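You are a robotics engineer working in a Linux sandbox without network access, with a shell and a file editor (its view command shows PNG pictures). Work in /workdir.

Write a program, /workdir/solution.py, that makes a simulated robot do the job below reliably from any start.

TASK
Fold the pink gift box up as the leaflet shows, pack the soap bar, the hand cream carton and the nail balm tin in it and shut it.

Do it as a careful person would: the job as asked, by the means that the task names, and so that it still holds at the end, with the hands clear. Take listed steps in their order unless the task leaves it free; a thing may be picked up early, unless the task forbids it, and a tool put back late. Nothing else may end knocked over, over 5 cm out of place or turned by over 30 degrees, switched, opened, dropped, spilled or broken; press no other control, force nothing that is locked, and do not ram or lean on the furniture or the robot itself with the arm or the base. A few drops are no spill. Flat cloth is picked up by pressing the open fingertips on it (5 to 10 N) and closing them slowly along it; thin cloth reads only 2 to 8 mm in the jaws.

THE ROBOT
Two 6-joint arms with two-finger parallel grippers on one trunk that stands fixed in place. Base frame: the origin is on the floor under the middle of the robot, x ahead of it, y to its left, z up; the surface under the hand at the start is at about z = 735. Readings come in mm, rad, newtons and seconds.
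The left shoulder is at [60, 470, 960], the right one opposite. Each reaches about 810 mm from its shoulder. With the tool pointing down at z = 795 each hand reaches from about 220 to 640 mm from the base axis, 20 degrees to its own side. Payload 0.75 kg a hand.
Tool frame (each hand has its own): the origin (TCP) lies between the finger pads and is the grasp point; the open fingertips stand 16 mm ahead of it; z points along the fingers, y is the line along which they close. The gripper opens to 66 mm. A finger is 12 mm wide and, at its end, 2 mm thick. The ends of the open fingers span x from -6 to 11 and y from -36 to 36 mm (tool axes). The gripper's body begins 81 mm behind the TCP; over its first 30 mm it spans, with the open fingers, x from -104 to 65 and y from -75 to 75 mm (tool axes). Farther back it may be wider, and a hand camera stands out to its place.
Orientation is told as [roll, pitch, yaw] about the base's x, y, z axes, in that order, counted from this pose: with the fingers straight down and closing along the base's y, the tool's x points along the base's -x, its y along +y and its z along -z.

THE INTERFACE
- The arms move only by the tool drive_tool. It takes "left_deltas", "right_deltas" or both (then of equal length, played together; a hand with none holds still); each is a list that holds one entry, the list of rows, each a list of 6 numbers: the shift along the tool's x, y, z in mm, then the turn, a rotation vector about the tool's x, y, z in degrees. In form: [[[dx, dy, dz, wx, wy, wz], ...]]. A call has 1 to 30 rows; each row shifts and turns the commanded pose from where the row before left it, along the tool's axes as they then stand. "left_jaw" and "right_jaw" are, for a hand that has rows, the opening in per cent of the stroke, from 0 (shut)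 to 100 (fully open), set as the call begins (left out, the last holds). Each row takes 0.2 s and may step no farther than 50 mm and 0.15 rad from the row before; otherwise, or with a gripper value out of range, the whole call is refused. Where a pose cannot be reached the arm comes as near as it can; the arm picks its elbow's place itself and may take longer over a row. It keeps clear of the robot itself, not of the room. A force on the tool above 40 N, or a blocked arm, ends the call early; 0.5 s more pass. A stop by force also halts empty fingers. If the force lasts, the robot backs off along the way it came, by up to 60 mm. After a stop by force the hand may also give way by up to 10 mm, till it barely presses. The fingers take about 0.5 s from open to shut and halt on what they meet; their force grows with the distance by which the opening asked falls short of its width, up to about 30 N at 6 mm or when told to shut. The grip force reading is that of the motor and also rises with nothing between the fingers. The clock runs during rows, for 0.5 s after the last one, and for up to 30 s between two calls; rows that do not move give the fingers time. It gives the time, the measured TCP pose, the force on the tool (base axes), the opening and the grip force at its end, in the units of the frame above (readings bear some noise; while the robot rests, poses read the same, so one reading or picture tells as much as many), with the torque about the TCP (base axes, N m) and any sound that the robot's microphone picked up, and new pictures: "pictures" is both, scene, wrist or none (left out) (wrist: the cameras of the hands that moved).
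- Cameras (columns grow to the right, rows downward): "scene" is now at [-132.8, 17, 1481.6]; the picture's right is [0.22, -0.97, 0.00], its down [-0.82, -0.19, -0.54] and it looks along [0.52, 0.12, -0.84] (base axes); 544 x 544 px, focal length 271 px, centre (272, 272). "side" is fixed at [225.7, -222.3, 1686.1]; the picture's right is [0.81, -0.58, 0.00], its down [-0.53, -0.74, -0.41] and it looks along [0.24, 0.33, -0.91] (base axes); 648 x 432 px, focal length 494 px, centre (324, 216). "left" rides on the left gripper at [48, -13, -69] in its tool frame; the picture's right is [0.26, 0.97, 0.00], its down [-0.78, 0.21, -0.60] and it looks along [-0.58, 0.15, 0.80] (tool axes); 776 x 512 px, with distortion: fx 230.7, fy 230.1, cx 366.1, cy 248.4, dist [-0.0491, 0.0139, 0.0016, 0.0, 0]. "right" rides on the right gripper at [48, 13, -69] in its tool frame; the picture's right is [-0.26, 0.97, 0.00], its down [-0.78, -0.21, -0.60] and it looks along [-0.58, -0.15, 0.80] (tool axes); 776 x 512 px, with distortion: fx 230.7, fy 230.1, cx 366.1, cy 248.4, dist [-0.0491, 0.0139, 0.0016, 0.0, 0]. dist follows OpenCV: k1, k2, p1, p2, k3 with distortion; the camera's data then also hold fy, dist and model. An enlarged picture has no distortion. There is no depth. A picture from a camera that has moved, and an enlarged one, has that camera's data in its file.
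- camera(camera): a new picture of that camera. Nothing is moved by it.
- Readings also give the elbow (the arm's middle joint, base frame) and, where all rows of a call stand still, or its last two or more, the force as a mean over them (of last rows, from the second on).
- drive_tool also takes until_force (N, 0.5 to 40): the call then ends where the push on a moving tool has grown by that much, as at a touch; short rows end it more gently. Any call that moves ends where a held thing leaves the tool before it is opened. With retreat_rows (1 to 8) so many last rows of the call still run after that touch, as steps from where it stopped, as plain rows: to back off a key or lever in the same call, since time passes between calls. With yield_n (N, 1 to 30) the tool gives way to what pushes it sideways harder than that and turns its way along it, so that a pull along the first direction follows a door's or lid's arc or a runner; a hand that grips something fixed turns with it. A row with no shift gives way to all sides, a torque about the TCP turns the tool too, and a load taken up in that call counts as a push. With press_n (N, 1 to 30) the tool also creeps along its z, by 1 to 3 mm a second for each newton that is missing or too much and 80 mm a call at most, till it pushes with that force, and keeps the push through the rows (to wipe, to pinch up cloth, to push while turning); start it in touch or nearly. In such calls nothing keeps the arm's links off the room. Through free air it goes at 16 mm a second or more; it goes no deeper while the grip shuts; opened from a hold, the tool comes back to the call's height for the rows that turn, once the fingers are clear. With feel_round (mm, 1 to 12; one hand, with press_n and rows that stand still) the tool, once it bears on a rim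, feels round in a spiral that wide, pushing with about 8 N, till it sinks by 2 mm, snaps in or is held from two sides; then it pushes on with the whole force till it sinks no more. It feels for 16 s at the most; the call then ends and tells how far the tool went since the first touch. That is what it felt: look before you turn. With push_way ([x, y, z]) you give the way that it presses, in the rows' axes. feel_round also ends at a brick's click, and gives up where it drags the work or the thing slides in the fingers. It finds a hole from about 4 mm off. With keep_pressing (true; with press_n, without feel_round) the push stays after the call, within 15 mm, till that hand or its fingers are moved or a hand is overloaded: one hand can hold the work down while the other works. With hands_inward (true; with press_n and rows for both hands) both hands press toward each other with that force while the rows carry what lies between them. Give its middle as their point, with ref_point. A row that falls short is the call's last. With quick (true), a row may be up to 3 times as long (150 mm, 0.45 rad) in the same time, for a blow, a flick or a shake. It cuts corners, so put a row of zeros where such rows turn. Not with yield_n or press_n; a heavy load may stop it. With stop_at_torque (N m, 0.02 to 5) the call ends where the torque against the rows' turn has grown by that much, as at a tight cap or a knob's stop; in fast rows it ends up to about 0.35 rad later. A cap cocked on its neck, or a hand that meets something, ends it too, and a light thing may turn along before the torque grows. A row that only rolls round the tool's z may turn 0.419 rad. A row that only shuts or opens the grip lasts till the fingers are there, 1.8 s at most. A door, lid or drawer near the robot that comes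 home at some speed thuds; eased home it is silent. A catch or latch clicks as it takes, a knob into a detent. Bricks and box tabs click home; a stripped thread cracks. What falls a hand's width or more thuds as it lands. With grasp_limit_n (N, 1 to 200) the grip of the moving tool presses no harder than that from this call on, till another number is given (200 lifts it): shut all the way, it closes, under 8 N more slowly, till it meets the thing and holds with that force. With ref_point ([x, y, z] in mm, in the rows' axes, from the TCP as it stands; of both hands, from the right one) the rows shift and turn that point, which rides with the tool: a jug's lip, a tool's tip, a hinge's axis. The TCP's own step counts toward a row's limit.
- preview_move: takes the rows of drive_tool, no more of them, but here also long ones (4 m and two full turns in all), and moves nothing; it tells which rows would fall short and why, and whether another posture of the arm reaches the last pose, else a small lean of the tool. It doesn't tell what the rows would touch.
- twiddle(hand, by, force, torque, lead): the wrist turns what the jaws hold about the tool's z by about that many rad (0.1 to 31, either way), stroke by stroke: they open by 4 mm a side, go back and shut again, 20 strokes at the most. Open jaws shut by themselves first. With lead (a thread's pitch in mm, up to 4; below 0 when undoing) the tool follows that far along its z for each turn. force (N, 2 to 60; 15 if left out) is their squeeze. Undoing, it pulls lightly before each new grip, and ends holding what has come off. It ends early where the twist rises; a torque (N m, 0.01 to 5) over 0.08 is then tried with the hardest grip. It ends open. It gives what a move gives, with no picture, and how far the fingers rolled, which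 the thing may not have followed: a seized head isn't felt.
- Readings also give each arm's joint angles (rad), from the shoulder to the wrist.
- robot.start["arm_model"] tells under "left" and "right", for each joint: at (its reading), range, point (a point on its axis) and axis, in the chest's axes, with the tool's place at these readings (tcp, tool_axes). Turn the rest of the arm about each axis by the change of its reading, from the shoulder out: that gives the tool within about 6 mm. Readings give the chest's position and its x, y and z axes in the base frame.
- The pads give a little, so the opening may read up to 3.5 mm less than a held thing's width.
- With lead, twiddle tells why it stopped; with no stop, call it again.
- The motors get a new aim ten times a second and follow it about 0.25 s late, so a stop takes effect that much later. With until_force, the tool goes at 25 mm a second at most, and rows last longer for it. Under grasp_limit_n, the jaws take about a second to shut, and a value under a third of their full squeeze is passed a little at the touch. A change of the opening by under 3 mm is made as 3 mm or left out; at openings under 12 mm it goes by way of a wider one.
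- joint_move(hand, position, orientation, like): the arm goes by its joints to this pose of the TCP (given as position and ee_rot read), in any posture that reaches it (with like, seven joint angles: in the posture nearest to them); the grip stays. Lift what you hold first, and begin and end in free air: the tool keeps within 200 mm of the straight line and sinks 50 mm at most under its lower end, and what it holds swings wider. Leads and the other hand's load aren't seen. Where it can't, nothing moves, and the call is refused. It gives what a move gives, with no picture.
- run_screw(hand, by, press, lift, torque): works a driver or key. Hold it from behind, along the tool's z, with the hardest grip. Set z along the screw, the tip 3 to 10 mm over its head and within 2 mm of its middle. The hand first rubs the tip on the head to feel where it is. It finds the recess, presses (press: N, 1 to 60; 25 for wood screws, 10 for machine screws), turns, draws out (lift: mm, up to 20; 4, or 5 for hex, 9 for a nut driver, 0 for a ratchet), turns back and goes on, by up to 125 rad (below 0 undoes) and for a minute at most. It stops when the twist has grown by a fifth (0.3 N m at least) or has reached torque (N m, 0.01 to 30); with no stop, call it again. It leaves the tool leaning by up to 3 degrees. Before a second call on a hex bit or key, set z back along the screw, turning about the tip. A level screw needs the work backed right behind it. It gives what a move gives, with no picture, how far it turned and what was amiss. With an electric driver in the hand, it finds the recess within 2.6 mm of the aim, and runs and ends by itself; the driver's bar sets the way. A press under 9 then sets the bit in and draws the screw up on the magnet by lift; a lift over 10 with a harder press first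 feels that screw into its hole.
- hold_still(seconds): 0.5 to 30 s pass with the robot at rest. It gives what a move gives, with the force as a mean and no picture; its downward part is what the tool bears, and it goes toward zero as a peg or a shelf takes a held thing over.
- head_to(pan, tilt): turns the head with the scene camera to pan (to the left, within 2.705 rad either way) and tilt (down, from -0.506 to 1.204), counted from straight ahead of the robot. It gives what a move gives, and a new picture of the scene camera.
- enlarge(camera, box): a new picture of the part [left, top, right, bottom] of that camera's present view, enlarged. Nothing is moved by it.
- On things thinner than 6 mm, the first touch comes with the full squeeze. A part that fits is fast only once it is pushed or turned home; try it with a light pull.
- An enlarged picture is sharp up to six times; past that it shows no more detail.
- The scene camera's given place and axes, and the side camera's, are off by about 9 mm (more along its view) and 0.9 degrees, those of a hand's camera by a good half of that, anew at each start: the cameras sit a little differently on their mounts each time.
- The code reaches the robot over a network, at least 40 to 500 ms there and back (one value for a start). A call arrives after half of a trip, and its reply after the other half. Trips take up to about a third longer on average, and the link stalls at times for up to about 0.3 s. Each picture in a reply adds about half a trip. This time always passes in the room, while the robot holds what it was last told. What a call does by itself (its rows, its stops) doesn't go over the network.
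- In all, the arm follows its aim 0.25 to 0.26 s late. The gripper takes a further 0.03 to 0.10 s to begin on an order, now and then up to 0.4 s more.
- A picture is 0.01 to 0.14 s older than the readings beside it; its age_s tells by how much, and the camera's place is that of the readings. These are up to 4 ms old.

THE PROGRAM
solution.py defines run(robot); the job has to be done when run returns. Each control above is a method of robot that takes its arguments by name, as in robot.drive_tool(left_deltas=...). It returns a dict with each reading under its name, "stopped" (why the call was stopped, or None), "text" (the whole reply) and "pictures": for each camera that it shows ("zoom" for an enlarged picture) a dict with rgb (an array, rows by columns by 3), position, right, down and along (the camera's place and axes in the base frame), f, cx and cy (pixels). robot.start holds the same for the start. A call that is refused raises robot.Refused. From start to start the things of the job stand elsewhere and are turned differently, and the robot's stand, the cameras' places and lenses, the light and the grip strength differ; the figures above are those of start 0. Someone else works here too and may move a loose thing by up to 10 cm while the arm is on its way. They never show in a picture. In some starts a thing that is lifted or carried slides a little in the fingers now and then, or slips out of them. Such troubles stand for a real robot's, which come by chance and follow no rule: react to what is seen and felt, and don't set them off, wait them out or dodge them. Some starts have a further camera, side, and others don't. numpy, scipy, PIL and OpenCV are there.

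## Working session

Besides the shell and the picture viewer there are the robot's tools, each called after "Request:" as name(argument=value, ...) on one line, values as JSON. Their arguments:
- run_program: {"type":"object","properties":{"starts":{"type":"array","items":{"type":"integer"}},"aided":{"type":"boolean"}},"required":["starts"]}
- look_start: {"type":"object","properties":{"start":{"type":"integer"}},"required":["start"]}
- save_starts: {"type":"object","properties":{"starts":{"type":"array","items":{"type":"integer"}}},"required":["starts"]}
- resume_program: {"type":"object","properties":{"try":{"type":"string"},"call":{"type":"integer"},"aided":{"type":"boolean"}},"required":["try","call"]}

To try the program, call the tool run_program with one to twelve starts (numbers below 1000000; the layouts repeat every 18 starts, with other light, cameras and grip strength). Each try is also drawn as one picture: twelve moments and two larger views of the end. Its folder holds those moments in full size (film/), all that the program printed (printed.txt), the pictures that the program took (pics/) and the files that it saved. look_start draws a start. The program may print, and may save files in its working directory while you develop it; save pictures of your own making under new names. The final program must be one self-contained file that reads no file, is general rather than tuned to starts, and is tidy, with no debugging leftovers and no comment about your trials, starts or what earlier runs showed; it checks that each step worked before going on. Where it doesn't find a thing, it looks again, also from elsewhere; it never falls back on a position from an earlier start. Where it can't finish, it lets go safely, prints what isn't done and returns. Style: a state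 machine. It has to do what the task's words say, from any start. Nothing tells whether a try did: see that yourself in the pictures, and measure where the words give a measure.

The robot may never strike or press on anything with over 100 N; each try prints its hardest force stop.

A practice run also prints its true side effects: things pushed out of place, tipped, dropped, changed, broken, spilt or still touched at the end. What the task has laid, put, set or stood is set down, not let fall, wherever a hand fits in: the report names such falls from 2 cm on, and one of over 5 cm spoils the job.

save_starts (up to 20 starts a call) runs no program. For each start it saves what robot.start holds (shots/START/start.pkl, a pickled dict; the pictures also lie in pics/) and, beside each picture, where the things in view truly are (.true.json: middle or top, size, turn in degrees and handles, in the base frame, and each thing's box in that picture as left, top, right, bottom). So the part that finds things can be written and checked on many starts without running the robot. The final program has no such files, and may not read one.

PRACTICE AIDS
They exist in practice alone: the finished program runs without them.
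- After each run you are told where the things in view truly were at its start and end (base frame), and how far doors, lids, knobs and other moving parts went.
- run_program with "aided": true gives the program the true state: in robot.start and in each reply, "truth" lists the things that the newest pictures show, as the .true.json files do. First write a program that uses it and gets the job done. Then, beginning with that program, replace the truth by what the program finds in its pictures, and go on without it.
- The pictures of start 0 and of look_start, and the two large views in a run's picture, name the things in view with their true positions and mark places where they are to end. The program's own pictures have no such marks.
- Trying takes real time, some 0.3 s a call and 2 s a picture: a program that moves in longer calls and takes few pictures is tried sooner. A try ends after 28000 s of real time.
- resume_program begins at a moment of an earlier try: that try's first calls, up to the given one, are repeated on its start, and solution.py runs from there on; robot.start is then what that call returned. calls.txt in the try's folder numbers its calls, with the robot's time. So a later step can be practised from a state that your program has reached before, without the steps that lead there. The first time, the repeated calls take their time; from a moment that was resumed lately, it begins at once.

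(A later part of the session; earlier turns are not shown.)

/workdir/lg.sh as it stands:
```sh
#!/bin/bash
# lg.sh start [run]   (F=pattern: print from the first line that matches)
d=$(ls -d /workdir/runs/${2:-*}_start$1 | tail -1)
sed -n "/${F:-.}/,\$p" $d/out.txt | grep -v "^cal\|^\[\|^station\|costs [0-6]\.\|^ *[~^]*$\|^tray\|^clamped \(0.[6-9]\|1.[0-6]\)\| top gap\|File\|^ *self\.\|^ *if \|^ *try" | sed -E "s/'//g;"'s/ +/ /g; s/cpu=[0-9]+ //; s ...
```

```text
truly, at the start (base frame, mm): pink gift box middle [334.0, 167.0, 736.0], turned -51.0 degrees; soap bar middle [587.0, -135.0, 749.0], turned 80.0 degrees; pink gift box inside top [335.0, 168.0, 737.0], turned -51.0 degrees; hand cream carton middle [569.0, -38.0, 749.0], turned 162.0 degrees; nail balm tin middle [501.0, -110.0, 748.0], turned 74.0 degrees; pink gift box front wall middle [268.0, 113.0, 736.0], turned to -0.0 degrees (shut 90.0, open 0.0); pink gift box wall top middle [246.0, 95.0, 736.0], turned to -0.0 degrees (shut 90.0, open 0.0); pink gift box right side middle [405.0, 80.0, 736.0], turned to -0.0 degrees (shut 90.0, open 0.0); pink gift box back wall middle [401.0, 221.0, 736.0], turned to -0.0 degrees (shut 90.0, open 0.0); pink gift box right front ear middle [337.0, 26.0, 736.0], turned to -0.0 degrees (shut 90.0, open 0.0); pink gift box inner wall middle [224.0, 78.0, 736.0], turned to -0.0 degrees (shut 90.0, open 0.0); pink gift box left side middle [264.0, 254.0, 736.0], turned to -0.0 degrees (shut 90.0, open 0.0); pink gift box left front ear middle [197.0, 199.0, 736.0], turned to -0.0 degrees (shut 90.0, open 0.0); pink gift box right back ear middle [471.0, 133.0, 736.0], turned to 0.0 degrees (shut 90.0, open 0.0); pink gift box left back ear middle [330.0, 307.0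, 736.0], turned to 0.0 degrees (shut 90.0, open 0.0); pink gift box lid middle [465.0, 272.0, 736.0], turned to -0.0 degrees (shut 90.0, open 0.0)
truly, at the end (base frame, mm): pink gift box middle [340.0, 137.0, 736.0], turned -44.0 degrees; soap bar middle [309.0, 165.0, 747.0], turned 136.0 degrees; pink gift box inside top [341.0, 138.0, 737.0], turned -44.0 degrees; hand cream carton middle [349.0, 137.0, 747.0], turned 46.0 degrees; nail balm tin middle [377.0, 100.0, 746.0], turned 168.0 degrees; pink gift box left back ear middle [338.0, 219.0, 762.0], turned to 89.5 degrees (shut 90.0, open 0.0); pink gift box left lid wing middle [284.0, 195.0, 768.0], turned to 96.5 degrees (shut 90.0, open 0.0); pink gift box left side middle [278.0, 197.0, 762.0], turned to 89.6 degrees (shut 90.0, open 0.0); gift box leaflet middle [622.0, 390.0, 868.0], turned -51.0 degrees; pink gift box back wall middle [382.0, 180.0, 762.0], turned to 87.7 degrees (shut 90.0, open 0.0); pink gift box lid middle [344.0, 141.0, 788.0], turned to 92.6 degrees (shut 90.0, open 0.0); pink gift box left front ear middle [259.0, 135.0, 762.0], turned to 89.6 degrees (shut 90.0, open 0.0); pink gift box right back ear middle [422.0, 137.0, 762.0], turned to 89.5 degrees (shut 90.0, open 0.0); pink gift box wall top middle [300.0, 96.0, 788.0], turned to 89.2 degrees (shut 90.0, open 0.0); pink gift box lid flap middle [304.0, 100.0, 765.0], turned to 87.2 degrees (shut 90.0, open 0.0); pink gift box inner wall middle [302.0, 98.0, 762.0], turned to 90.0 degrees (shut 90.0, open 0.0)
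truly, parts that move: pink gift box front wall turns from 90 (shut) to 0 (open) degrees: -0 at the start, -1.1 to 90.5 on the way, 89.5 at the end; pink gift box wall top turns from 90 (shut) to 0 (open) degrees: -0 at the start, -0.1 to 102.9 on the way, 89.2 at the end; pink gift box right side turns from 90 (shut) to 0 (open) degrees: -0 at the start, -0 to 146.2 on the way, 89.5 at the end; pink gift box back wall turns from 90 (shut) to 0 (open) degrees: -0 at the start, -4.4 to 90.5 on the way, 87.7 at the end; pink gift box right front ear turns from 90 (shut) to 0 (open) degrees: -0 at the start, -10.9 to 149.3 on the way, 89.6 at the end; pink gift box inner wall turns from 90 (shut) to 0 (open) degrees: -0 at the start, -0 to 106.3 on the way, 90 at the end; pink gift box left side turns from 90 (shut) to 0 (open) degrees: -0 at the start, -0 to 149.6 on the way, 89.6 at the end; pink gift box left front ear turns from 90 (shut) to 0 (open) degrees: -0 at the start, -27.7 to 147.4 on the way, 89.6 at the end

start 55: the program ran to its end; ended at 2315 s after 940 calls; force stops 0; side effects: none; picture: runs/066_start55/film.png
truly, at the start (base frame, mm): pink gift box middle [359.0, 99.0, 736.0], turned -65.0 degrees; soap bar middle [534.0, -245.0, 749.0], turned -14.0 degrees; pink gift box inside top [360.0, 100.0, 737.0], turned -65.0 degrees; hand cream carton middle [632.0, -233.0, 749.0], turned 68.0 degrees; nail balm tin middle [565.0, -161.0, 748.0], turned -20.0 degrees; pink gift box back wall middle [437.0, 135.0, 736.0], turned to -0.0 degrees (shut 90.0, open 0.0); pink gift box left back ear middle [389.0, 236.0, 736.0], turned to 0.0 degrees (shut 90.0, open 0.0); pink gift box left side middle [312.0, 201.0, 736.0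], turned to -0.0 degrees (shut 90.0, open 0.0); pink gift box lid middle [511.0, 170.0, 736.0], turned to -0.0 degrees (shut 90.0, open 0.0); pink gift box front wall middle [281.0, 63.0, 736.0], turned to -0.0 degrees (shut 90.0, open 0.0); pink gift box right back ear middle [483.0, 33.0, 736.0], turned to 0.0 degrees (shut 90.0, open 0.0); pink gift box right side middle [406.0, -3.0, 736.0], turned to -0.0 degrees (shut 90.0, open 0.0); pink gift box left lid wing middle [471.0, 263.0, 736.0], turned to 0.0 degrees (shut 90.0, open 0.0); pink gift box wall top middle [256.0, 51.0, 736.0], turned to -0.0 degrees (shut 90.0, open 0.0); pink gift box left front ear middle [234.0, 164.0, 736.0], turned to -0.0 degrees (shut 90.0, open 0.0); pink gift box right lid wing middle [557.0, 79.0, 736.0], turned to 0.0 degrees (shut 90.0, open 0.0)
truly, at the end (base frame, mm): pink gift box middle [360.0, 104.0, 736.0], turned -44.0 degrees; soap bar middle [332.0, 131.0, 747.0], turned -43.0 degrees; pink gift box inside top [361.0, 105.0, 737.0], turned -44.0 degrees; hand cream carton middle [368.0, 96.0, 747.0], turned 46.0 degrees; nail balm tin middle [399.0, 70.0, 746.0], turned 80.0 degrees; pink gift box left lid wing middle [310.0, 169.0, 817.0], turned to 95.7 degrees (shut 90.0, open 0.0); pink gift box left back ear middle [357.0, 186.0, 762.0], turned to 89.1 degrees (shut 90.0, open 0.0); pink gift box lid middle [379.0, 125.0, 828.0], turned to 52.7 degrees (shut 90.0, open 0.0); pink gift box left side middle [297.0, 164.0, 762.0], turned to 89.1 degrees (shut 90.0, open 0.0); pink gift box lid flap middle [338.0, 82.0, 877.0], turned to 22.0 degrees (shut 90.0, open 0.0); pink gift box back wall middle [403.0, 150.0, 762.0], turned to 81.6 degrees (shut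 90.0, open 0.0); pink gift box left front ear middle [279.0, 102.0, 762.0], turned to 89.6 degrees (shut 90.0, open 0.0); pink gift box right back ear middle [442.0, 106.0, 762.0], turned to 89.1 degrees (shut 90.0, open 0.0); pink gift box wall top middle [320.0, 63.0, 788.0], turned to 87.5 degrees (shut 90.0, open 0.0); pink gift box right lid wing middle [427.0, 57.0, 817.0], turned to 93.9 degrees (shut 90.0, open 0.0); gift goods tray middle [583.0, -215.0, 739.0], turned -20.0 degrees
truly, parts that move: pink gift box back wall turns from 90 (shut) to 0 (open) degrees: -0 at the start, -4 to 90.5 on the way, 81.6 at the end; pink gift box left back ear turns from 90 (shut) to 0 (open) degrees: 0 at the start, -15.8 to 148 on the way, 89.1 at the end; pink gift box left side turns from 90 (shut) to 0 (open) degrees: -0 at the start, -0 to 145.8 on the way, 89.1 at the end; pink gift box lid turns from 90 (shut) to 0 (open) degrees: -0 at the start, -0.5 to 88.3 on the way, 52.7 at the end; pink gift box front wall turns from 90 (shut) to 0 (open) degrees: -0 at the start, -3 to 89.9 on the way, 89.5 at the end; pink gift box right back ear turns from 90 (shut) to 0 (open) degrees: 0 at the start, -15.9 to 148 on the way, 89.1 at the end; pink gift box right side turns from 90 (shut) to 0 (open) degrees: -0 at the start, -0 to 147.5 on the way, 89.3 at the end; pink gift box left lid wing turns from 90 (shut) to 0 (open) degrees: 0 at the start, 0 to 160.5 on the way, 95.7 at the end

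start 58: the program ran to its end; ended at 1980 s after 960 calls; force stops 0; side effects: none; picture: runs/066_start58/film.png
truly, at the start (base frame, mm): pink gift box middle [326.0, 68.0, 736.0], turned -54.0 degrees; soap bar middle [514.0, -47.0, 750.0], turned -150.0 degrees; pink gift box inside top [327.0, 68.0, 737.0], turned -54.0 degrees; hand cream carton middle [452.0, -125.0, 750.0], turned -68.0 degrees; nail balm tin middle [551.0, -129.0, 749.0], turned -156.0 degrees; pink gift box right front ear middle [321.0, -74.0, 736.0], turned to 0.1 degrees (shut 90.0, open 0.0); pink gift box back wall middle [396.0, 117.0, 736.0], turned to -0.0 degrees (shut 90.0, open 0.0); pink gift box left side middle [261.0, 159.0, 736.0], turned to 0.0 degrees (shut 90.0, open 0.0); gift goods tray middle [500.0, -103.0, 741.0], turned -156.0 degrees; pink gift box left back ear middle [330.0, 208.0, 736.0], turned to 0.0 degrees (shut 90.0, open 0.0); pink gift box right side middle [391.0, -24.0, 736.0], turned to -0.1 degrees (shut 90.0, open 0.0); pink gift box front wall middle [256.0, 17.0, 736.0], turned to -0.0 degrees (shut 90.0, open 0.0); pink gift box lid middle [462.0, 165.0, 736.0], turned to 0.0 degrees (shut 90.0, open 0.0); pink gift box left front ear middle [191.0, 108.0, 736.0], turned to 0.0 degrees (shut 90.0, open 0.0); pink gift box wall top middle [233.0, 1.0, 736.0], turned to 0.0 degrees (shut 90.0, open 0.0); pink gift box right back ear middle [460.0, 26.0, 736.0], turned to 0.0 degrees (shut 90.0, open 0.0)
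truly, at the end (base frame, mm): pink gift box middle [315.0, 64.0, 736.0], turned -41.0 degrees; soap bar middle [289.0, 93.0, 747.0], turned -42.0 degrees; pink gift box inside top [316.0, 65.0, 737.0], turned -41.0 degrees; hand cream carton middle [326.0, 59.0, 747.0], turned 48.0 degrees; nail balm tin middle [358.0, 32.0, 746.0], turned -75.0 degrees; pink gift box left back ear middle [309.0, 145.0, 762.0], turned to 89.5 degrees (shut 90.0, open 0.0); pink gift box left lid wing middle [256.0, 119.0, 768.0], turned to 95.8 degrees (shut 90.0, open 0.0); gift box leaflet middle [669.0, 375.0, 868.0], turned -61.0 degrees; pink gift box left side middle [250.0, 120.0, 762.0], turned to 89.8 degrees (shut 90.0, open 0.0); pink gift box back wall middle [355.0, 109.0, 762.0], turned to 87.7 degrees (shut 90.0, open 0.0); pink gift box lid middle [319.0, 68.0, 787.0], turned to 92.8 degrees (shut 90.0, open 0.0); pink gift box right back ear middle [397.0, 68.0, 762.0], turned to 89.5 degrees (shut 90.0, open 0.0); pink gift box left front ear middle [235.0, 58.0, 762.0], turned to 89.6 degrees (shut 90.0, open 0.0); gift goods tray middle [496.0, -105.0, 739.0], turned -153.0 degrees
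truly, parts that move: pink gift box right front ear turns from 90 (shut) to 0 (open) degrees: 0.1 at the start, -9.4 to 149.1 on the way, 89.6 at the end; pink gift box back wall turns from 90 (shut) to 0 (open) degrees: -0 at the start, -5.2 to 90.5 on the way, 87.7 at the end; pink gift box left side turns from 90 (shut) to 0 (open) degrees: 0 at the start, 0 to 147.8 on the way, 89.8 at the end; pink gift box left back ear turns from 90 (shut) to 0 (open) degrees: 0 at the start, -24.7 to 147.2 on the way, 89.5 at the end; pink gift box right side turns from 90 (shut) to 0 (open) degrees: -0.1 at the start, -0.1 to 144.6 on the way, 89.4 at the end; pink gift box front wall turns from 90 (shut) to 0 (open) degrees: -0 at the start, -1.1 to 90.5 on the way, 89.5 at the end; pink gift box lid turns from 90 (shut) to 0 (open) degrees: 0 at the start, -0.4 to 92.8 on the way, 92.8 at the end; pink gift box left front ear turns from 90 (shut) to 0 (open) degrees: 0 at the start, -24.8 to 147.2 on the way, 89.6 at the end

start 61: the program ran to its end; ended at 1861 s after 820 calls; force stops 0; side effects: none; picture: runs/066_start61/film.png
truly, at the start (base frame, mm): pink gift box middle [329.0, 217.0, 736.0], turned -31.0 degrees; soap bar middle [606.0, 38.0, 749.0], turned 174.0 degrees; pink gift box inside top [330.0, 218.0, 737.0], turned -31.0 degrees; hand cream carton middle [510.0, 13.0, 749.0], turned -104.0 degrees; nail balm tin middle [587.0, -50.0, 748.0], turned 168.0 degrees; pink gift box back wall middle [373.0, 291.0, 736.0], turned to -0.0 degrees (shut 90.0, open 0.0); pink gift box right side middle [426.0, 160.0, 736.0], turned to -0.0 degrees (shut 90.0, open 0.0); pink gift box front wall middle [285.0, 144.0, 736.0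], turned to -0.0 degrees (shut 90.0, open 0.0); pink gift box right back ear middle [469.0, 234.0, 736.0], turned to 0.0 degrees (shut 90.0, open 0.0); pink gift box wall top middle [271.0, 119.0, 736.0], turned to -0.0 degrees (shut 90.0, open 0.0); pink gift box left side middle [233.0, 275.0, 736.0], turned to -0.0 degrees (shut 90.0, open 0.0); pink gift box right front ear middle [381.0, 86.0, 736.0], turned to -0.0 degrees (shut 90.0, open 0.0); pink gift box left back ear middle [276.0, 347.0, 736.0], turned to 0.0 degrees (shut 90.0, open 0.0); pink gift box lid middle [415.0, 362.0, 736.0], turned to -0.0 degrees (shut 90.0, open 0.0); pink gift box inner wall middle [257.0, 95.0, 736.0], turned to -0.0 degrees (shut 90.0, open 0.0); pink gift box left front ear middle [189.0, 200.0, 736.0], turned to -0.0 degrees (shut 90.0, open 0.0)
truly, at the end (base frame, mm): pink gift box middle [316.0, 109.0, 736.0], turned -75.0 degrees; soap bar middle [306.0, 144.0, 747.0], turned -71.0 degrees; pink gift box inside top [317.0, 109.0, 737.0], turned -75.0 degrees; hand cream carton middle [320.0, 95.0, 747.0], turned 13.0 degrees; nail balm tin middle [330.0, 52.0, 746.0], turned -135.0 degrees; pink gift box left lid wing middle [428.0, 224.0, 816.0], turned to 93.6 degrees (shut 90.0, open 0.0); pink gift box left side middle [293.0, 192.0, 762.0], turned to 89.3 degrees (shut 90.0, open 0.0); pink gift box left back ear middle [357.0, 181.0, 762.0], turned to 86.1 degrees (shut 90.0, open 0.0); pink gift box lid flap middle [497.0, 159.0, 853.0], turned to 66.6 degrees (shut 90.0, open 0.0); pink gift box lid middle [458.0, 148.0, 799.0], turned to -0.4 degrees (shut 90.0, open 0.0); pink gift box left front ear middle [245.0, 148.0, 762.0], turned to 89.6 degrees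 (shut 90.0, open 0.0); pink gift box back wall middle [394.0, 130.0, 751.0], turned to 35.8 degrees (shut 90.0, open 0.0); gift box leaflet middle [680.0, 427.0, 868.0], turned -53.0 degrees; pink gift box wall top middle [260.0, 93.0, 788.0], turned to 91.4 degrees (shut 90.0, open 0.0); pink gift box inner wall middle [263.0, 94.0, 762.0], turned to 87.8 degrees (shut 90.0, open 0.0); pink gift box front wall middle [258.0, 93.0, 762.0], turned to 89.5 degrees (shut 90.0, open 0.0)
truly, parts that move: pink gift box back wall turns from 90 (shut) to 0 (open) degrees: -0 at the start, -1.4 to 81.7 on the way, 35.8 at the end; pink gift box right side turns from 90 (shut) to 0 (open) degrees: -0 at the start, -0 to 143 on the way, 89.3 at the end; pink gift box front wall turns from 90 (shut) to 0 (open) degrees: -0 at the start, -3.5 to 89.8 on the way, 89.5 at the end; pink gift box right back ear turns from 90 (shut) to 0 (open) degrees: 0 at the start, -6.4 to 147.7 on the way, 86.3 at the end; pink gift box wall top turns from 90 (shut) to 0 (open) degrees: -0 at the start, -0.2 to 99 on the way, 91.4 at the end; pink gift box left side turns from 90 (shut) to 0 (open) degrees: -0 at the start, -0 to 149.4 on the way, 89.3 at the end; pink gift box right front ear turns from 90 (shut) to 0 (open) degrees: -0 at the start, -6.3 to 147.6 on the way, 89.6 at the end; pink gift box left back ear turns from 90 (shut) to 0 (open) degrees: 0 at the start, -27.7 to 147.3 on the way, 86.1 at the end

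start 62: the program ran to its end; ended at 1918 s after 884 calls; force stops 0; side effects: none; picture: runs/066_start62/film.png
truly, at the start (base frame, mm): pink gift box middle [326.0, 227.0, 736.0], turned -55.0 degrees; soap bar middle [534.0, 81.0, 750.0], turned -170.0 degrees; pink gift box inside top [327.0, 228.0, 737.0], turned -55.0 degrees; hand cream carton middle [449.0, 29.0, 750.0], turned -88.0 degrees; nail balm tin middle [540.0, -9.0, 749.0], turned -176.0 degrees; pink gift box back wall middle [397.0, 276.0, 736.0], turned to 0.0 degrees (shut 90.0, open 0.0); pink gift box right front ear middle [319.0, 86.0, 736.0], turned to 0.0 degrees (shut 90.0, open 0.0); pink gift box lid middle [464.0, 323.0, 736.0], turned to 0.0 degrees (shut 90.0, open 0.0); pink gift box right back ear middle [460.0, 184.0, 736.0], turned to 0.0 degrees (shut 90.0, open 0.0); pink gift box left back ear middle [333.0, 368.0, 736.0], turned to 0.0 degrees (shut 90.0, open 0.0); pink gift box right side middle [390.0, 135.0, 736.0], turned to -0.1 degrees (shut 90.0, open 0.0); pink gift box left side middle [263.0, 320.0, 736.0], turned to 0.0 degrees (shut 90.0, open 0.0); pink gift box front wall middle [256.0, 179.0, 736.0], turned to 0.0 degrees (shut 90.0, open 0.0); pink gift box right lid wing middle [525.0, 241.0, 736.0], turned to -0.0 degrees (shut 90.0, open 0.0); pink gift box left lid wing middle [409.0, 408.0, 736.0], turned to 0.0 degrees (shut 90.0, open 0.0); pink gift box wall top middle [233.0, 163.0, 736.0], turned to -0.0 degrees (shut 90.0, open 0.0)
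truly, at the end (base frame, mm): pink gift box middle [334.0, 202.0, 736.0], turned -43.0 degrees; soap bar middle [308.0, 230.0, 747.0], turned -43.0 degrees; pink gift box inside top [335.0, 203.0, 737.0], turned -43.0 degrees; hand cream carton middle [345.0, 197.0, 747.0], turned -133.0 degrees; nail balm tin middle [375.0, 167.0, 746.0], turned -10.0 degrees; pink gift box left back ear middle [332.0, 284.0, 762.0], turned to 89.5 degrees (shut 90.0, open 0.0); pink gift box left lid wing middle [277.0, 260.0, 768.0], turned to 93.7 degrees (shut 90.0, open 0.0); pink gift box left side middle [272.0, 262.0, 762.0], turned to 89.4 degrees (shut 90.0, open 0.0); pink gift box back wall middle [376.0, 246.0, 762.0], turned to 87.7 degrees (shut 90.0, open 0.0); pink gift box lid middle [338.0, 206.0, 787.0], turned to 92.8 degrees (shut 90.0, open 0.0); gift box leaflet middle [584.0, 523.0, 868.0], turned -39.0 degrees; pink gift box left front ear middle [254.0, 200.0, 762.0], turned to 89.6 degrees (shut 90.0, open 0.0); pink gift box right back ear middle [416.0, 204.0, 762.0], turned to 89.5 degrees (shut 90.0, open 0.0); pink gift box wall top middle [295.0, 161.0, 788.0], turned to 89.3 degrees (shut 90.0, open 0.0); pink gift box lid flap middle [299.0, 165.0, 765.0], turned to 87.1 degrees (shut 90.0, open 0.0); pink gift box inner wall middle [297.0, 163.0, 762.0], turned to 89.9 degrees (shut 90.0, open 0.0)
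truly, parts that move: pink gift box back wall turns from 90 (shut) to 0 (open) degrees: 0 at the start, -1.4 to 90.5 on the way, 87.7 at the end; pink gift box right front ear turns from 90 (shut) to 0 (open) degrees: 0 at the start, -5.5 to 147 on the way, 89.6 at the end; pink gift box lid turns from 90 (shut) to 0 (open) degrees: 0 at the start, -0.5 to 92.8 on the way, 92.8 at the end; pink gift box right back ear turns from 90 (shut) to 0 (open) degrees: 0 at the start, -5.7 to 147.9 on the way, 89.5 at the end; pink gift box left back ear turns from 90 (shut) to 0 (open) degrees: 0 at the start, -12.2 to 147 on the way, 89.5 at the end; pink gift box right side turns from 90 (shut) to 0 (open) degrees: -0.1 at the start, -0.1 to 142.5 on the way, 89.4 at the end; pink gift box left side turns from 90 (shut) to 0 (open) degrees: 0 at the start, 0 to 145.8 on the way, 89.4 at the end; pink gift box front wall turns from 90 (shut) to 0 (open) degrees: 0 at the start, -1.3 to 90.7 on the way, 89.5 at the end

start 63: the program ran to its end; ended at 2005 s after 906 calls; force stops 0; side effects: none; picture: runs/066_start63/film.png
truly, at the start (base frame, mm): pink gift box middle [354.0, 65.0, 736.0], turned -58.0 degrees; soap bar middle [428.0, -264.0, 749.0], turned -79.0 degrees; pink gift box inside top [355.0, 66.0, 737.0], turned -58.0 degrees; hand cream carton middle [480.0, -347.0, 749.0], turned 3.0 degrees; nail balm tin middle [518.0, -256.0, 748.0], turned -85.0 degrees; pink gift box front wall middle [281.0, 19.0, 736.0], turned to -0.0 degrees (shut 90.0, open 0.0); pink gift box right side middle [414.0, -30.0, 736.0], turned to -0.0 degrees (shut 90.0, open 0.0); pink gift box wall top middle [257.0, 4.0, 736.0], turned to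 -0.0 degrees (shut 90.0, open 0.0); pink gift box right front ear middle [340.0, -76.0, 736.0], turned to -0.0 degrees (shut 90.0, open 0.0); pink gift box back wall middle [427.0, 110.0, 736.0], turned to -0.0 degrees (shut 90.0, open 0.0); pink gift box inner wall middle [234.0, -10.0, 736.0], turned to -0.0 degrees (shut 90.0, open 0.0); gift goods tray middle [476.0, -296.0, 739.0], turned -85.0 degrees; pink gift box right back ear middle [485.0, 15.0, 736.0], turned to 0.0 degrees (shut 90.0, open 0.0); pink gift box left side middle [295.0, 160.0, 736.0], turned to -0.0 degrees (shut 90.0, open 0.0); pink gift box left front ear middle [221.0, 114.0, 736.0], turned to -0.0 degrees (shut 90.0, open 0.0); pink gift box left back ear middle [367.0, 205.0, 736.0], turned to 0.0 degrees (shut 90.0, open 0.0)
truly, at the end (base frame, mm): pink gift box middle [317.0, 62.0, 736.0], turned -41.0 degrees; soap bar middle [286.0, 92.0, 747.0], turned 138.0 degrees; pink gift box inside top [318.0, 63.0, 737.0], turned -41.0 degrees; hand cream carton middle [328.0, 56.0, 747.0], turned 48.0 degrees; nail balm tin middle [356.0, 28.0, 746.0], turned -88.0 degrees; gift goods tray middle [476.0, -296.0, 739.0], turned -85.0 degrees; pink gift box left back ear middle [311.0, 144.0, 762.0], turned to 89.5 degrees (shut 90.0, open 0.0); pink gift box left lid wing middle [258.0, 117.0, 768.0], turned to 95.7 degrees (shut 90.0, open 0.0); pink gift box left side middle [252.0, 119.0, 762.0], turned to 89.8 degrees (shut 90.0, open 0.0); pink gift box back wall middle [357.0, 108.0, 762.0], turned to 87.8 degrees (shut 90.0, open 0.0); pink gift box lid middle [321.0, 66.0, 787.0], turned to 93.3 degrees (shut 90.0, open 0.0); pink gift box right back ear middle [399.0, 67.0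, 762.0], turned to 89.5 degrees (shut 90.0, open 0.0); pink gift box left front ear middle [236.0, 57.0, 762.0], turned to 89.6 degrees (shut 90.0, open 0.0)
truly, parts that move: pink gift box front wall turns from 90 (shut) to 0 (open) degrees: -0 at the start, -5.7 to 89.6 on the way, 89.5 at the end; pink gift box right side turns from 90 (shut) to 0 (open) degrees: -0 at the start, -0 to 145.8 on the way, 89.5 at the end; pink gift box wall top turns from 90 (shut) to 0 (open) degrees: -0 at the start, -0.2 to 99.7 on the way, 87.9 at the end; pink gift box right front ear turns from 90 (shut) to 0 (open) degrees: -0 at the start, -14.4 to 147.5 on the way, 89.6 at the end; pink gift box back wall turns from 90 (shut) to 0 (open) degrees: -0 at the start, -3 to 90.5 on the way, 87.8 at the end; pink gift box inner wall turns from 90 (shut) to 0 (open) degrees: -0 at the start, -0 to 96.8 on the way, 91.3 at the end; pink gift box right back ear turns from 90 (shut) to 0 (open) degrees: 0 at the start, -14.5 to 148.2 on the way, 89.5 at the end; pink gift box left side turns from 90 (shut) to 0 (open) degrees: -0 at the start, -0 to 147.4 on the way, 89.8 at the end

start 66: the program ran to its end; ended at 2192 s after 1013 calls; force stops 0; side effects: none; picture: runs/066_start66/film.png
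truly, at the start (base frame, mm): pink gift box middle [261.0, 170.0, 736.0], turned -49.0 degrees; soap bar middle [578.0, 22.0, 749.0], turned -160.0 degrees; pink gift box inside top [262.0, 171.0, 737.0], turned -49.0 degrees; hand cream carton middle [503.0, -43.0, 749.0], turned -78.0 degrees; nail balm tin middle [599.0, -66.0, 748.0], turned -166.0 degrees; pink gift box right front ear middle [270.0, 29.0, 736.0], turned to -0.0 degrees (shut 90.0, open 0.0); pink gift box right side middle [335.0, 86.0, 736.0], turned to -0.0 degrees (shut 90.0, open 0.0); gift goods tray middle [554.0, -31.0, 739.0], turned -166.0 degrees; pink gift box back wall middle [326.0, 227.0, 736.0], turned to -0.0 degrees (shut 90.0, open 0.0); pink gift box right back ear middle [399.0, 142.0, 736.0], turned to 0.0 degrees (shut 90.0, open 0.0); pink gift box wall top middle [175.0, 95.0, 736.0], turned to -0.0 degrees (shut 90.0, open 0.0); pink gift box front wall middle [197.0, 114.0, 736.0], turned to -0.0 degrees (shut 90.0, open 0.0); pink gift box inner wall middle [154.0, 76.0, 736.0], turned to -0.0 degrees (shut 90.0, open 0.0); pink gift box lid middle [387.0, 281.0, 736.0], turned to -0.0 degrees (shut 90.0, open 0.0); pink gift box left side middle [187.0, 254.0, 736.0], turned to -0.0 degrees (shut 90.0, open 0.0); pink gift box left back ear middle [252.0, 310.0, 736.0], turned to 0.0 degrees (shut 90.0, open 0.0)
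truly, at the end (base frame, mm): pink gift box middle [344.0, 142.0, 736.0], turned -43.0 degrees; soap bar middle [326.0, 177.0, 747.0], turned -46.0 degrees; pink gift box inside top [345.0, 143.0, 737.0], turned -43.0 degrees; hand cream carton middle [356.0, 133.0, 747.0], turned -133.0 degrees; nail balm tin middle [386.0, 104.0, 746.0], turned -94.0 degrees; pink gift box left lid wing middle [382.0, 301.0, 814.0], turned to 94.9 degrees (shut 90.0, open 0.0); pink gift box lid flap middle [475.0, 283.0, 848.0], turned to 66.8 degrees (shut 90.0, open 0.0); pink gift box lid middle [446.0, 251.0, 796.0], turned to -0.4 degrees (shut 90.0, open 0.0); pink gift box left back ear middle [342.0, 224.0, 762.0], turned to 86.7 degrees (shut 90.0, open 0.0); pink gift box left side middle [281.0, 200.0, 762.0], turned to 90.0 degrees (shut 90.0, open 0.0); gift box leaflet middle [613.0, 417.0, 868.0], turned -52.0 degrees; pink gift box back wall middle [400.0, 201.0, 751.0], turned to 33.8 degrees (shut 90.0, open 0.0); pink gift box right lid wing middle [500.0, 191.0, 814.0], turned to 96.2 degrees (shut 90.0, open 0.0); pink gift box right back ear middle [427.0, 145.0, 762.0], turned to 86.6 degrees (shut 90.0, open 0.0); pink gift box wall top middle [305.0, 100.0, 788.0], turned to 89.7 degrees (shut 90.0, open 0.0); pink gift box inner wall middle [307.0, 102.0, 762.0], turned to 89.5 degrees (shut 90.0, open 0.0)
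truly, parts that move: pink gift box right front ear turns from 90 (shut) to 0 (open) degrees: -0 at the start, -10.3 to 147.6 on the way, 89.6 at the end; pink gift box right side turns from 90 (shut) to 0 (open) degrees: -0 at the start, -0 to 145.9 on the way, 89.1 at the end; pink gift box back wall turns from 90 (shut) to 0 (open) degrees: -0 at the start, -7 to 81.8 on the way, 33.8 at the end; pink gift box right back ear turns from 90 (shut) to 0 (open) degrees: 0 at the start, -10.6 to 148.3 on the way, 86.6 at the end; pink gift box wall top turns from 90 (shut) to 0 (open) degrees: -0 at the start, -0.2 to 99.5 on the way, 89.7 at the end; pink gift box front wall turns from 90 (shut) to 0 (open) degrees: -0 at the start, -0.2 to 89.6 on the way, 89.5 at the end; pink gift box inner wall turns from 90 (shut) to 0 (open) degrees: -0 at the start, -0 to 102.5 on the way, 89.5 at the end; pink gift box lid turns from 90 (shut) to 0 (open) degrees: -0 at the start, -0.4 to 4.9 on the way, -0.4 at the end

start 67: the program ran to its end; ended at 430 s after 202 calls; force stops 0; side effects: none; picture: runs/066_start67/film.png
truly, at the start (base frame, mm): pink gift box middle [274.0, 149.0, 736.0], turned -81.0 degrees; soap bar middle [547.0, -81.0, 750.0], turned 82.0 degrees; pink gift box inside top [275.0, 149.0, 737.0], turned -81.0 degrees; hand cream carton middle [526.0, 16.0, 751.0], turned 164.0 degrees; nail balm tin middle [460.0, -58.0, 749.0], turned 76.0 degrees; pink gift box back wall middle [359.0, 163.0, 736.0], turned to -0.0 degrees (shut 90.0, open 0.0); pink gift box lid middle [440.0, 177.0, 736.0], turned to 0.0 degrees (shut 90.0, open 0.0); pink gift box left back ear middle [340.0, 273.0, 736.0], turned to -0.0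 degrees (shut 90.0, open 0.0); pink gift box left lid wing middle [426.0, 278.0, 736.0], turned to -0.0 degrees (shut 90.0, open 0.0); pink gift box right back ear middle [376.0, 53.0, 736.0], turned to -0.0 degrees (shut 90.0, open 0.0); pink gift box right lid wing middle [460.0, 77.0, 736.0], turned to -0.1 degrees (shut 90.0, open 0.0); pink gift box lid flap middle [516.0, 189.0, 736.0], turned to 0.0 degrees (shut 90.0, open 0.0); pink gift box left side middle [256.0, 260.0, 736.0], turned to -0.0 degrees (shut 90.0, open 0.0); pink gift box right side middle [293.0, 38.0, 736.0], turned to 0.0 degrees (shut 90.0, open 0.0); pink gift box front wall middle [190.0, 135.0, 736.0], turned to 0.0 degrees (shut 90.0, open 0.0); pink gift box left front ear middle [171.0, 245.0, 736.0], turned to 0.0 degrees (shut 90.0, open 0.0)
truly, at the end (base frame, mm): pink gift box middle [274.0, 149.0, 736.0], turned -81.0 degrees; soap bar middle [547.0, -81.0, 750.0], turned 82.0 degrees; pink gift box inside top [275.0, 149.0, 737.0], turned -81.0 degrees; hand cream carton middle [526.0, 16.0, 751.0], turned 164.0 degrees; nail balm tin middle [460.0, -58.0, 749.0], turned 76.0 degrees; pink gift box left back ear middle [340.0, 273.0, 736.0], turned to -0.0 degrees (shut 90.0, open 0.0); pink gift box left side middle [256.0, 260.0, 736.0], turned to -0.0 degrees (shut 90.0, open 0.0); pink gift box left lid wing middle [426.0, 278.0, 736.0], turned to -0.0 degrees (shut 90.0, open 0.0); gift box leaflet middle [611.0, 423.0, 868.0], turned -39.0 degrees; pink gift box left front ear middle [171.0, 245.0, 736.0], turned to 0.0 degrees (shut 90.0, open 0.0); pink gift box back wall middle [359.0, 163.0, 736.0], turned to -0.0 degrees (shut 90.0, open 0.0); pink gift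 box lid middle [440.0, 177.0, 736.0], turned to 0.0 degrees (shut 90.0, open 0.0); pink gift box lid flap middle [516.0, 189.0, 736.0], turned to 0.0 degrees (shut 90.0, open 0.0); pink gift box front wall middle [190.0, 135.0, 736.0], turned to 0.0 degrees (shut 90.0, open 0.0)
truly, parts that move: pink gift box back wall turns from 90 (shut) to 0 (open) degrees: -0 at the start, -0 to -0 on the way, -0 at the end; pink gift box lid turns from 90 (shut) to 0 (open) degrees: 0 at the start, 0 to 0 on the way, 0 at the end; pink gift box left back ear turns from 90 (shut) to 0 (open) degrees: -0 at the start, -0 to -0 on the way, -0 at the end; pink gift box left lid wing turns from 90 (shut) to 0 (open) degrees: -0 at the start, -0 to -0 on the way, -0 at the end; pink gift box right back ear turns from 90 (shut) to 0 (open) degrees: -0 at the start, -0 to -0 on the way, -0 at the end; pink gift box right lid wing turns from 90 (shut) to 0 (open) degrees: -0.1 at the start, -0.1 to -0.1 on the way, -0.1 at the end; pink gift box lid flap turns from 90 (shut) to 0 (open) degrees: 0 at the start, 0 to 0 on the way, 0 at the end; pink gift box left side turns from 90 (shut) to 0 (open) degrees: -0 at the start, -0 to -0 on the way, -0 at the end

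start 69: the program ran to its end; ended at 2041 s after 945 calls; force stops 0; side effects: none; picture: runs/066_start69/film.png
truly, at the start (base frame, mm): pink gift box middle [360.0, 236.0, 736.0], turned -55.0 degrees; soap bar middle [477.0, -120.0, 749.0], turned -26.0 degrees; pink gift box inside top [361.0, 237.0, 737.0], turned -55.0 degrees; hand cream carton middle [575.0, -129.0, 749.0], turned 56.0 degrees; nail balm tin middle [524.0, -44.0, 748.0], turned -32.0 degrees; pink gift box right side middle [424.0, 144.0, 736.0], turned to -0.0 degrees (shut 90.0, open 0.0); pink gift box front wall middle [289.0, 187.0, 736.0], turned to -0.0 degrees (shut 90.0, open 0.0); pink gift box right front ear middle [353.0, 95.0, 736.0], turned to -0.0 degrees (shut 90.0, open 0.0); pink gift box wall top middle [266.0, 171.0, 736.0], turned to -0.0 degrees (shut 90.0, open 0.0); pink gift box back wall middle [430.0, 285.0, 736.0], turned to -0.0 degrees (shut 90.0, open 0.0); pink gift box right back ear middle [493.0, 194.0, 736.0], turned to 0.0 degrees (shut 90.0, open 0.0); pink gift box inner wall middle [243.0, 155.0, 736.0], turned to -0.0 degrees (shut 90.0, open 0.0); pink gift box left side middle [295.0, 328.0, 736.0], turned to -0.0 degrees (shut 90.0, open 0.0); pink gift box left front ear middle [225.0, 278.0, 736.0], turned to -0.0 degrees (shut 90.0, open 0.0); pink gift box lid middle [497.0, 333.0, 736.0], turned to -0.0 degrees (shut 90.0, open 0.0); pink gift box left back ear middle [365.0, 377.0, 736.0], turned to 0.0 degrees (shut 90.0, open 0.0)
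truly, at the end (base frame, mm): pink gift box middle [332.0, 30.0, 736.0], turned -24.0 degrees; soap bar middle [372.0, 14.0, 747.0], turned -25.0 degrees; pink gift box inside top [333.0, 31.0, 737.0], turned -24.0 degrees; hand cream carton middle [326.0, 40.0, 747.0], turned -114.0 degrees; nail balm tin middle [524.0, -44.0, 748.0], turned -32.0 degrees; pink gift box lid flap middle [411.0, 206.0, 847.0], turned to 67.0 degrees (shut 90.0, open 0.0); pink gift box left lid wing middle [317.0, 193.0, 813.0], turned to 95.9 degrees (shut 90.0, open 0.0); pink gift box lid middle [394.0, 167.0, 795.0], turned to -0.1 degrees (shut 90.0, open 0.0); pink gift box right lid wing middle [463.0, 127.0, 813.0], turned to 97.6 degrees (shut 90.0, open 0.0); gift box leaflet middle [670.0, 439.0, 868.0], turned -52.0 degrees; pink gift box left back ear middle [303.0, 107.0, 762.0], turned to 86.5 degrees (shut 90.0, open 0.0); pink gift box back wall middle [365.0, 104.0, 750.0], turned to 33.1 degrees (shut 90.0, open 0.0); pink gift box left side middle [253.0, 65.0, 762.0], turned to 89.5 degrees (shut 90.0, open 0.0); pink gift box right back ear middle [410.0, 60.0, 762.0], turned to 86.2 degrees (shut 90.0, open 0.0); pink gift box right front ear middle [361.0, -46.0, 762.0], turned to 89.6 degrees (shut 90.0, open 0.0)
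truly, parts that move: pink gift box right side turns from 90 (shut) to 0 (open) degrees: -0 at the start, -0 to 146.1 on the way, 89.7 at the end; pink gift box front wall turns from 90 (shut) to 0 (open) degrees: -0 at the start, -0.7 to 90.5 on the way, 89.5 at the end; pink gift box right front ear turns from 90 (shut) to 0 (open) degrees: -0 at the start, -10.8 to 147.9 on the way, 89.6 at the end; pink gift box wall top turns from 90 (shut) to 0 (open) degrees: -0 at the start, -0.2 to 99.8 on the way, 90.1 at the end; pink gift box back wall turns from 90 (shut) to 0 (open) degrees: -0 at the start, -1.4 to 79.4 on the way, 33.1 at the end; pink gift box right back ear turns from 90 (shut) to 0 (open) degrees: 0 at the start, -11.1 to 147.5 on the way, 86.2 at the end; pink gift box inner wall turns from 90 (shut) to 0 (open) degrees: -0 at the start, -0 to 96.3 on the way, 89.1 at the end; pink gift box left side turns from 90 (shut) to 0 (open) degrees: -0 at the start, -0 to 145.5 on the way, 89.5 at the end
```

```bash
cd /workdir; cat ov.sh; ./ov.sh 066
```

```text
#!/bin/bash
for d in /workdir/runs/$1_start*; do echo "== ${d##*start}: $(grep "TROUBLE\|GIVING\|Error\|^END\|jammed" $d/out.txt | sed -E 's/\(the readings.*//; s/stopped: stopped in//; s/ the / /g; s/TROUBLE/T/' | cut -c1-110 | uniq -f2 | tr '\n' ';')"; done
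== 41: T 809 hand cream carton isn't between jaws;END 940 2276.1 126.2;
== 47:     if s.tally.count(s.what)>(12 if 'move box'==s.what else 4 if isinstance(plans[0].move,Fold) else 2): raise;RuntimeError: too many tries;
== 50: T 97 left hand was  row 5 (left hand): force on tool passed its limit at 40 N ;END 831 1820.8 118.9;
== 53: T 915 no hand reaches hand cream carton;END 987 2217.4 151.3;
== 55: T 937 no hand can shut lid;GIVING UP in shut_lid;
== 58: END 960 1979.9 132.5;
== 61: T 812 nail balm tin is no longer where it was;    if s.tally.count(s.what)>(12 if 'move box'==s.what else 4 if isinstance(plans[0].move,Fold) else 2): raise;RuntimeError: too many tries;
== 62: T 881 no hand can shut lid;GIVING UP in shut_lid;
== 63: END 906 2004.8 115.3;
== 66: T 1005 nail balm tin is no longer where it was;    if s.tally.count(s.what)>(12 if 'move box'==s.what else 4 if isinstance(plans[0].move,Fold) else 2): raise;RuntimeError: too many tries;
== 67: T 42 cameras don't agree on blank;GIVING UP in survey;
== 69: T 927 nail balm tin is no longer where it was;    if s.tally.count(s.what)>(12 if 'move box'==s.what else 4 if isinstance(plans[0].move,Fold) else 2): raise;RuntimeError: too many tries;
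```

```bash
cd /workdir && echo == 47; F="fold the back wall" W=170 ./lg.sh 47 066 | head -20; echo == 55; F="fold the flap" W=170 ./lg.sh 55 066 | grep -v "scene\|hand \|picks" | head -40; echo == 62;  F="shut the lid" W=170 ./lg.sh 62 066 | head -16; echo == 67; head -50 runs/066_start67/out.txt | cut -c1-120 | paste - - 
```

```text
== 47
 443 fold back wall left 4.4 [86 -15 37] [-0 0]
 -> [-0.1 -0.9 -0.3] 0.85 bac=36 | err [0.8 1 0] 
 456 fold back wall left 4.5 [86 -15 37] [-0 0]
 -> [1.5 -1.2 -0.3] 0.86 |
Traceback most recent call last:
 statetrouble=stateNone
RuntimeError: too many tries
== 55
 646 fold flap left 0.9 {0 0 1} [0 243 4] [0 0]
level -1.7 0.0
strokes(14.7) 59.0/60.7 54.2/44.4 48.9/40.7 48.9/40.3 48.9/39.2 48.9/38.1  -> [0.9 -17.8 1] 0.84 fla=37 | err [1.1 0.6 0.3] fla=-3 lbe=-11
 717 fold flap left 0.9 {0 0 1} [0 243 4] [0 0]
strokes(13.9) 46.5/38.9 48.1/37.4 48.1/34.0  -> [-0.3 -3.9 -0.1] 0.83 fla=48 | err [1.2 -0.1 0.1] fla=-8 lbe=-12
 757 fold flap left 4.1 {-30 12 1} [-35 235 5] [-0.2 0]
 bent 24.3 26.2 gap 27.4 F [-0.9 1.2 14.5]
 -> [1.8 -4.5 0.2] 0.83 fla=66 | err [1.2 -0.1 0.3] lbe=-11
set box upright costs inf
 783 move box left 0.2 [-86 34 65] [0 -0.6]
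 -> [1.1 1.4 0.2] 0.87 rw=97 |lbe=-10
 793 set box upright left 0.4 [-86 34 66] [0 -0.6]
 -> [0 1.9 0.3] 0.76 lbe=82 | err [0.8 1.4 0.2] lbe=-5
 gripped gap 27.8 F [0.5 1.2 1.2]
 seated gap 27.4 F [1.7 -2.5 2.7]
 -> [-0.3 0 -0.1] 0.77 | err [0.5 1.4 0.1] 
pack soap bar costs inf
 828 move box left 0.0 [-86 0 37] [0 0]
 -> [-0.7 3.9 0.6] 0.83 | err [0.8 1.9 -0] 
 839 pack soap bar right 1.1 [-40 2 11] [-0.3 0]
 gripped gap 40.0 F [0.6 -1.3 0.2]
 seated gap 40.0 F [2.1 -3.1 1.5]
 -> [0.6 -0 0.2] 0.84 | err [1.4 1.9 0.2] 
 863 pack nail balm tin right 0.2 [50 2 11] [-0.1 0]
 gripped gap 38.9 F [0.7 0.4 -0.1]
 seated gap 38.9 F [0.3 0.5 1.3]
 -> [-0.1 0 -0] 0.84 | err [1.3 1.9 0.2] 
shut lid costs 7.2
 888 move box left 0.0 [-86 0 37] [0 0]
 -> [1.4 1.1 0.2] 0.84 | err [1 1.4 0] 
search nail balm tin [776 510 0] 0.31
 901 shut lid left 1.4 [0 211 70] [0 -0.3]
 901 pin right 2.2 [75 -40 60] [-0.8 0.4]
 901 tuck flap in right 2.0 [0 -86 68] [0 0.6]
 upright gap 0.0 F [-1.5 -2.2 19.6]
 ajar bac=90 lid=55 fla=67 lw=96 rw=95 [-1.3 -1.9 0.3] [75 -40.6 56.5]
 ready bac=90 lid=58 fla=67 lw=95 rw=94 [-0.5 -2.8 0.3] [3.3 -85.7 66.9]
 in bac=90 lid=56 fla=94 lw=95 rw=94 [-0.5 -3 0.3] [1 -57.2 58.2]
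 off bac=90 lid=72 fla=9 lw=96 rw=94 [0 -3.1 0.1] [0.7 -96.6 88.1]
 -> [2.1 -1.7 0.3] 0.85 bac=80 lid=53 fla=26 | err [1.2 1.4 0] fla=4
== 62
shut lid costs inf
 832 move box left 0.0 [86 0 37] [-0 0]
 -> [-0 -1.8 0.5] 0.84 | err [0.5 1.6 0.1] 
 scene hand 0.75 in box [12 3.5 90.4] err [2.5 0.7 -0.5] -0.0 0
 scene soap 0.60 in box [-34.2 3.1 0.3] err [4.7 -0.9 -0.5] -0.1 0
 scene nail 0.88 in box [55.1 2.8 -5.7] err [2.3 0.6 -0.5] 0 0
 845 shut lid left 1.6 [0 215 64] [0 -0.3]
 845 pin right 2.4 [75 -40 60] [-0.8 0.4]
 845 tuck flap in right 4.1 [20 -87 68] [0 0.6]
 hover 579 0.86 [-0.6 0.7 0.1] err [0.3 1.6 0.3]
 upright gap 0.0 F [0.4 -0.1 20.4]
 ajar bac=90 lid=55 fla=66 lw=94 rw=95 [-0.5 -1.9 0.3] [77.4 -39.3 56.6]
 ready bac=90 lid=58 fla=66 lw=94 rw=95 [-0 -3.2 -0.2] [21.3 -88.2 66.8]
 in bac=90 lid=56 fla=98 lw=94 rw=95 [-0.5 -2.7 0.4] [19.9 -58 57.3]
 off bac=90 lid=74 fla=100 lw=94 rw=95 [0.4 -2.2 0] [20.1 -95.9 93.1]
 -> [0.4 5.6 0.2] 0.70 bac=103 lid=77 fla=86 lw=99 | err [1.1 7.7 0.4] bac=15 lid=-16 lbe=-4 lw=6
== 67
[157, 157]	cal left [ 8.6 16.6  1.4] [6.2]
[105, 105]	cal left [-0.4 -9.2 -2.4] [0.7 0.6]
[151, 151]	cal left [ 5.8  1.8 -0.2] [1.4 0.4 0.6]
[129, 129]	cal left [-4.8  0.7  1.4] [2.  1.2 1.2 1. ]
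[96, 96]	cal left [0.  2.5 1.3] [1.7 1.3 1.7 1.  0.7]
[126, 126]	cal left [ 0.3 -0.4  0.4] [1.7 1.4 1.5 1.1 1.  0.9]
[23, 42]	[22, 23]
[47, 35]	[7, 7]
[10, 7]	[84, 41]
cal right [15.7 -1.9  8.4] [ 1.5  1.5  1.8  1.2  0.9  1.  22.1]	TROUBLE 42 the cameras don't agree on the blank
[158, 158]	cal left [ 9.6 16.6  1.5] [6.6]
[108, 108]	cal left [  0.1 -10.9  -3. ] [0.6 0.6]
[150, 150]	cal left [4.6 3.7 0.6] [1.3 0.7 0.7]
[130, 130]	cal left [-4.4  0.6  1.1] [1.9 1.5 1.4 1. ]
[93, 93]	cal left [0.4 1.7 0.5] [1.7 1.4 1.6 1.  0.9]
[126, 126]	cal left [-0.4  0.2 -0.2] [1.7 1.6 1.7 1.1 1.1 0.8]
[80, 56]	cal right [11.6 -1.3  3.6] [1.5 1.7 1.9 1.3 1.1 1.  3.2]
[19, 13]	[44, 34]
[16, 13]	[0, 0]
[76, 82]	cal right [-1006.4    91.4    30.5] [ 1.8  1.7  1.6  1.   1.2  0.9 12.8 65.5]
TROUBLE 82 the cameras don't agree on the blank	[157, 157]
cal left [ 8.8 17.4  1.7] [6.5]	[83, 107]
cal left [ -4.3 -10.9  -2.6] [2.  1.1]	[151, 151]
cal left [8.1 1.8 0.5] [1.5 0.6 0.6]	[130, 130]
cal left [-5.6  0.7  0.3] [1.9 0.9 1.1 0.7]	[96, 96]
```

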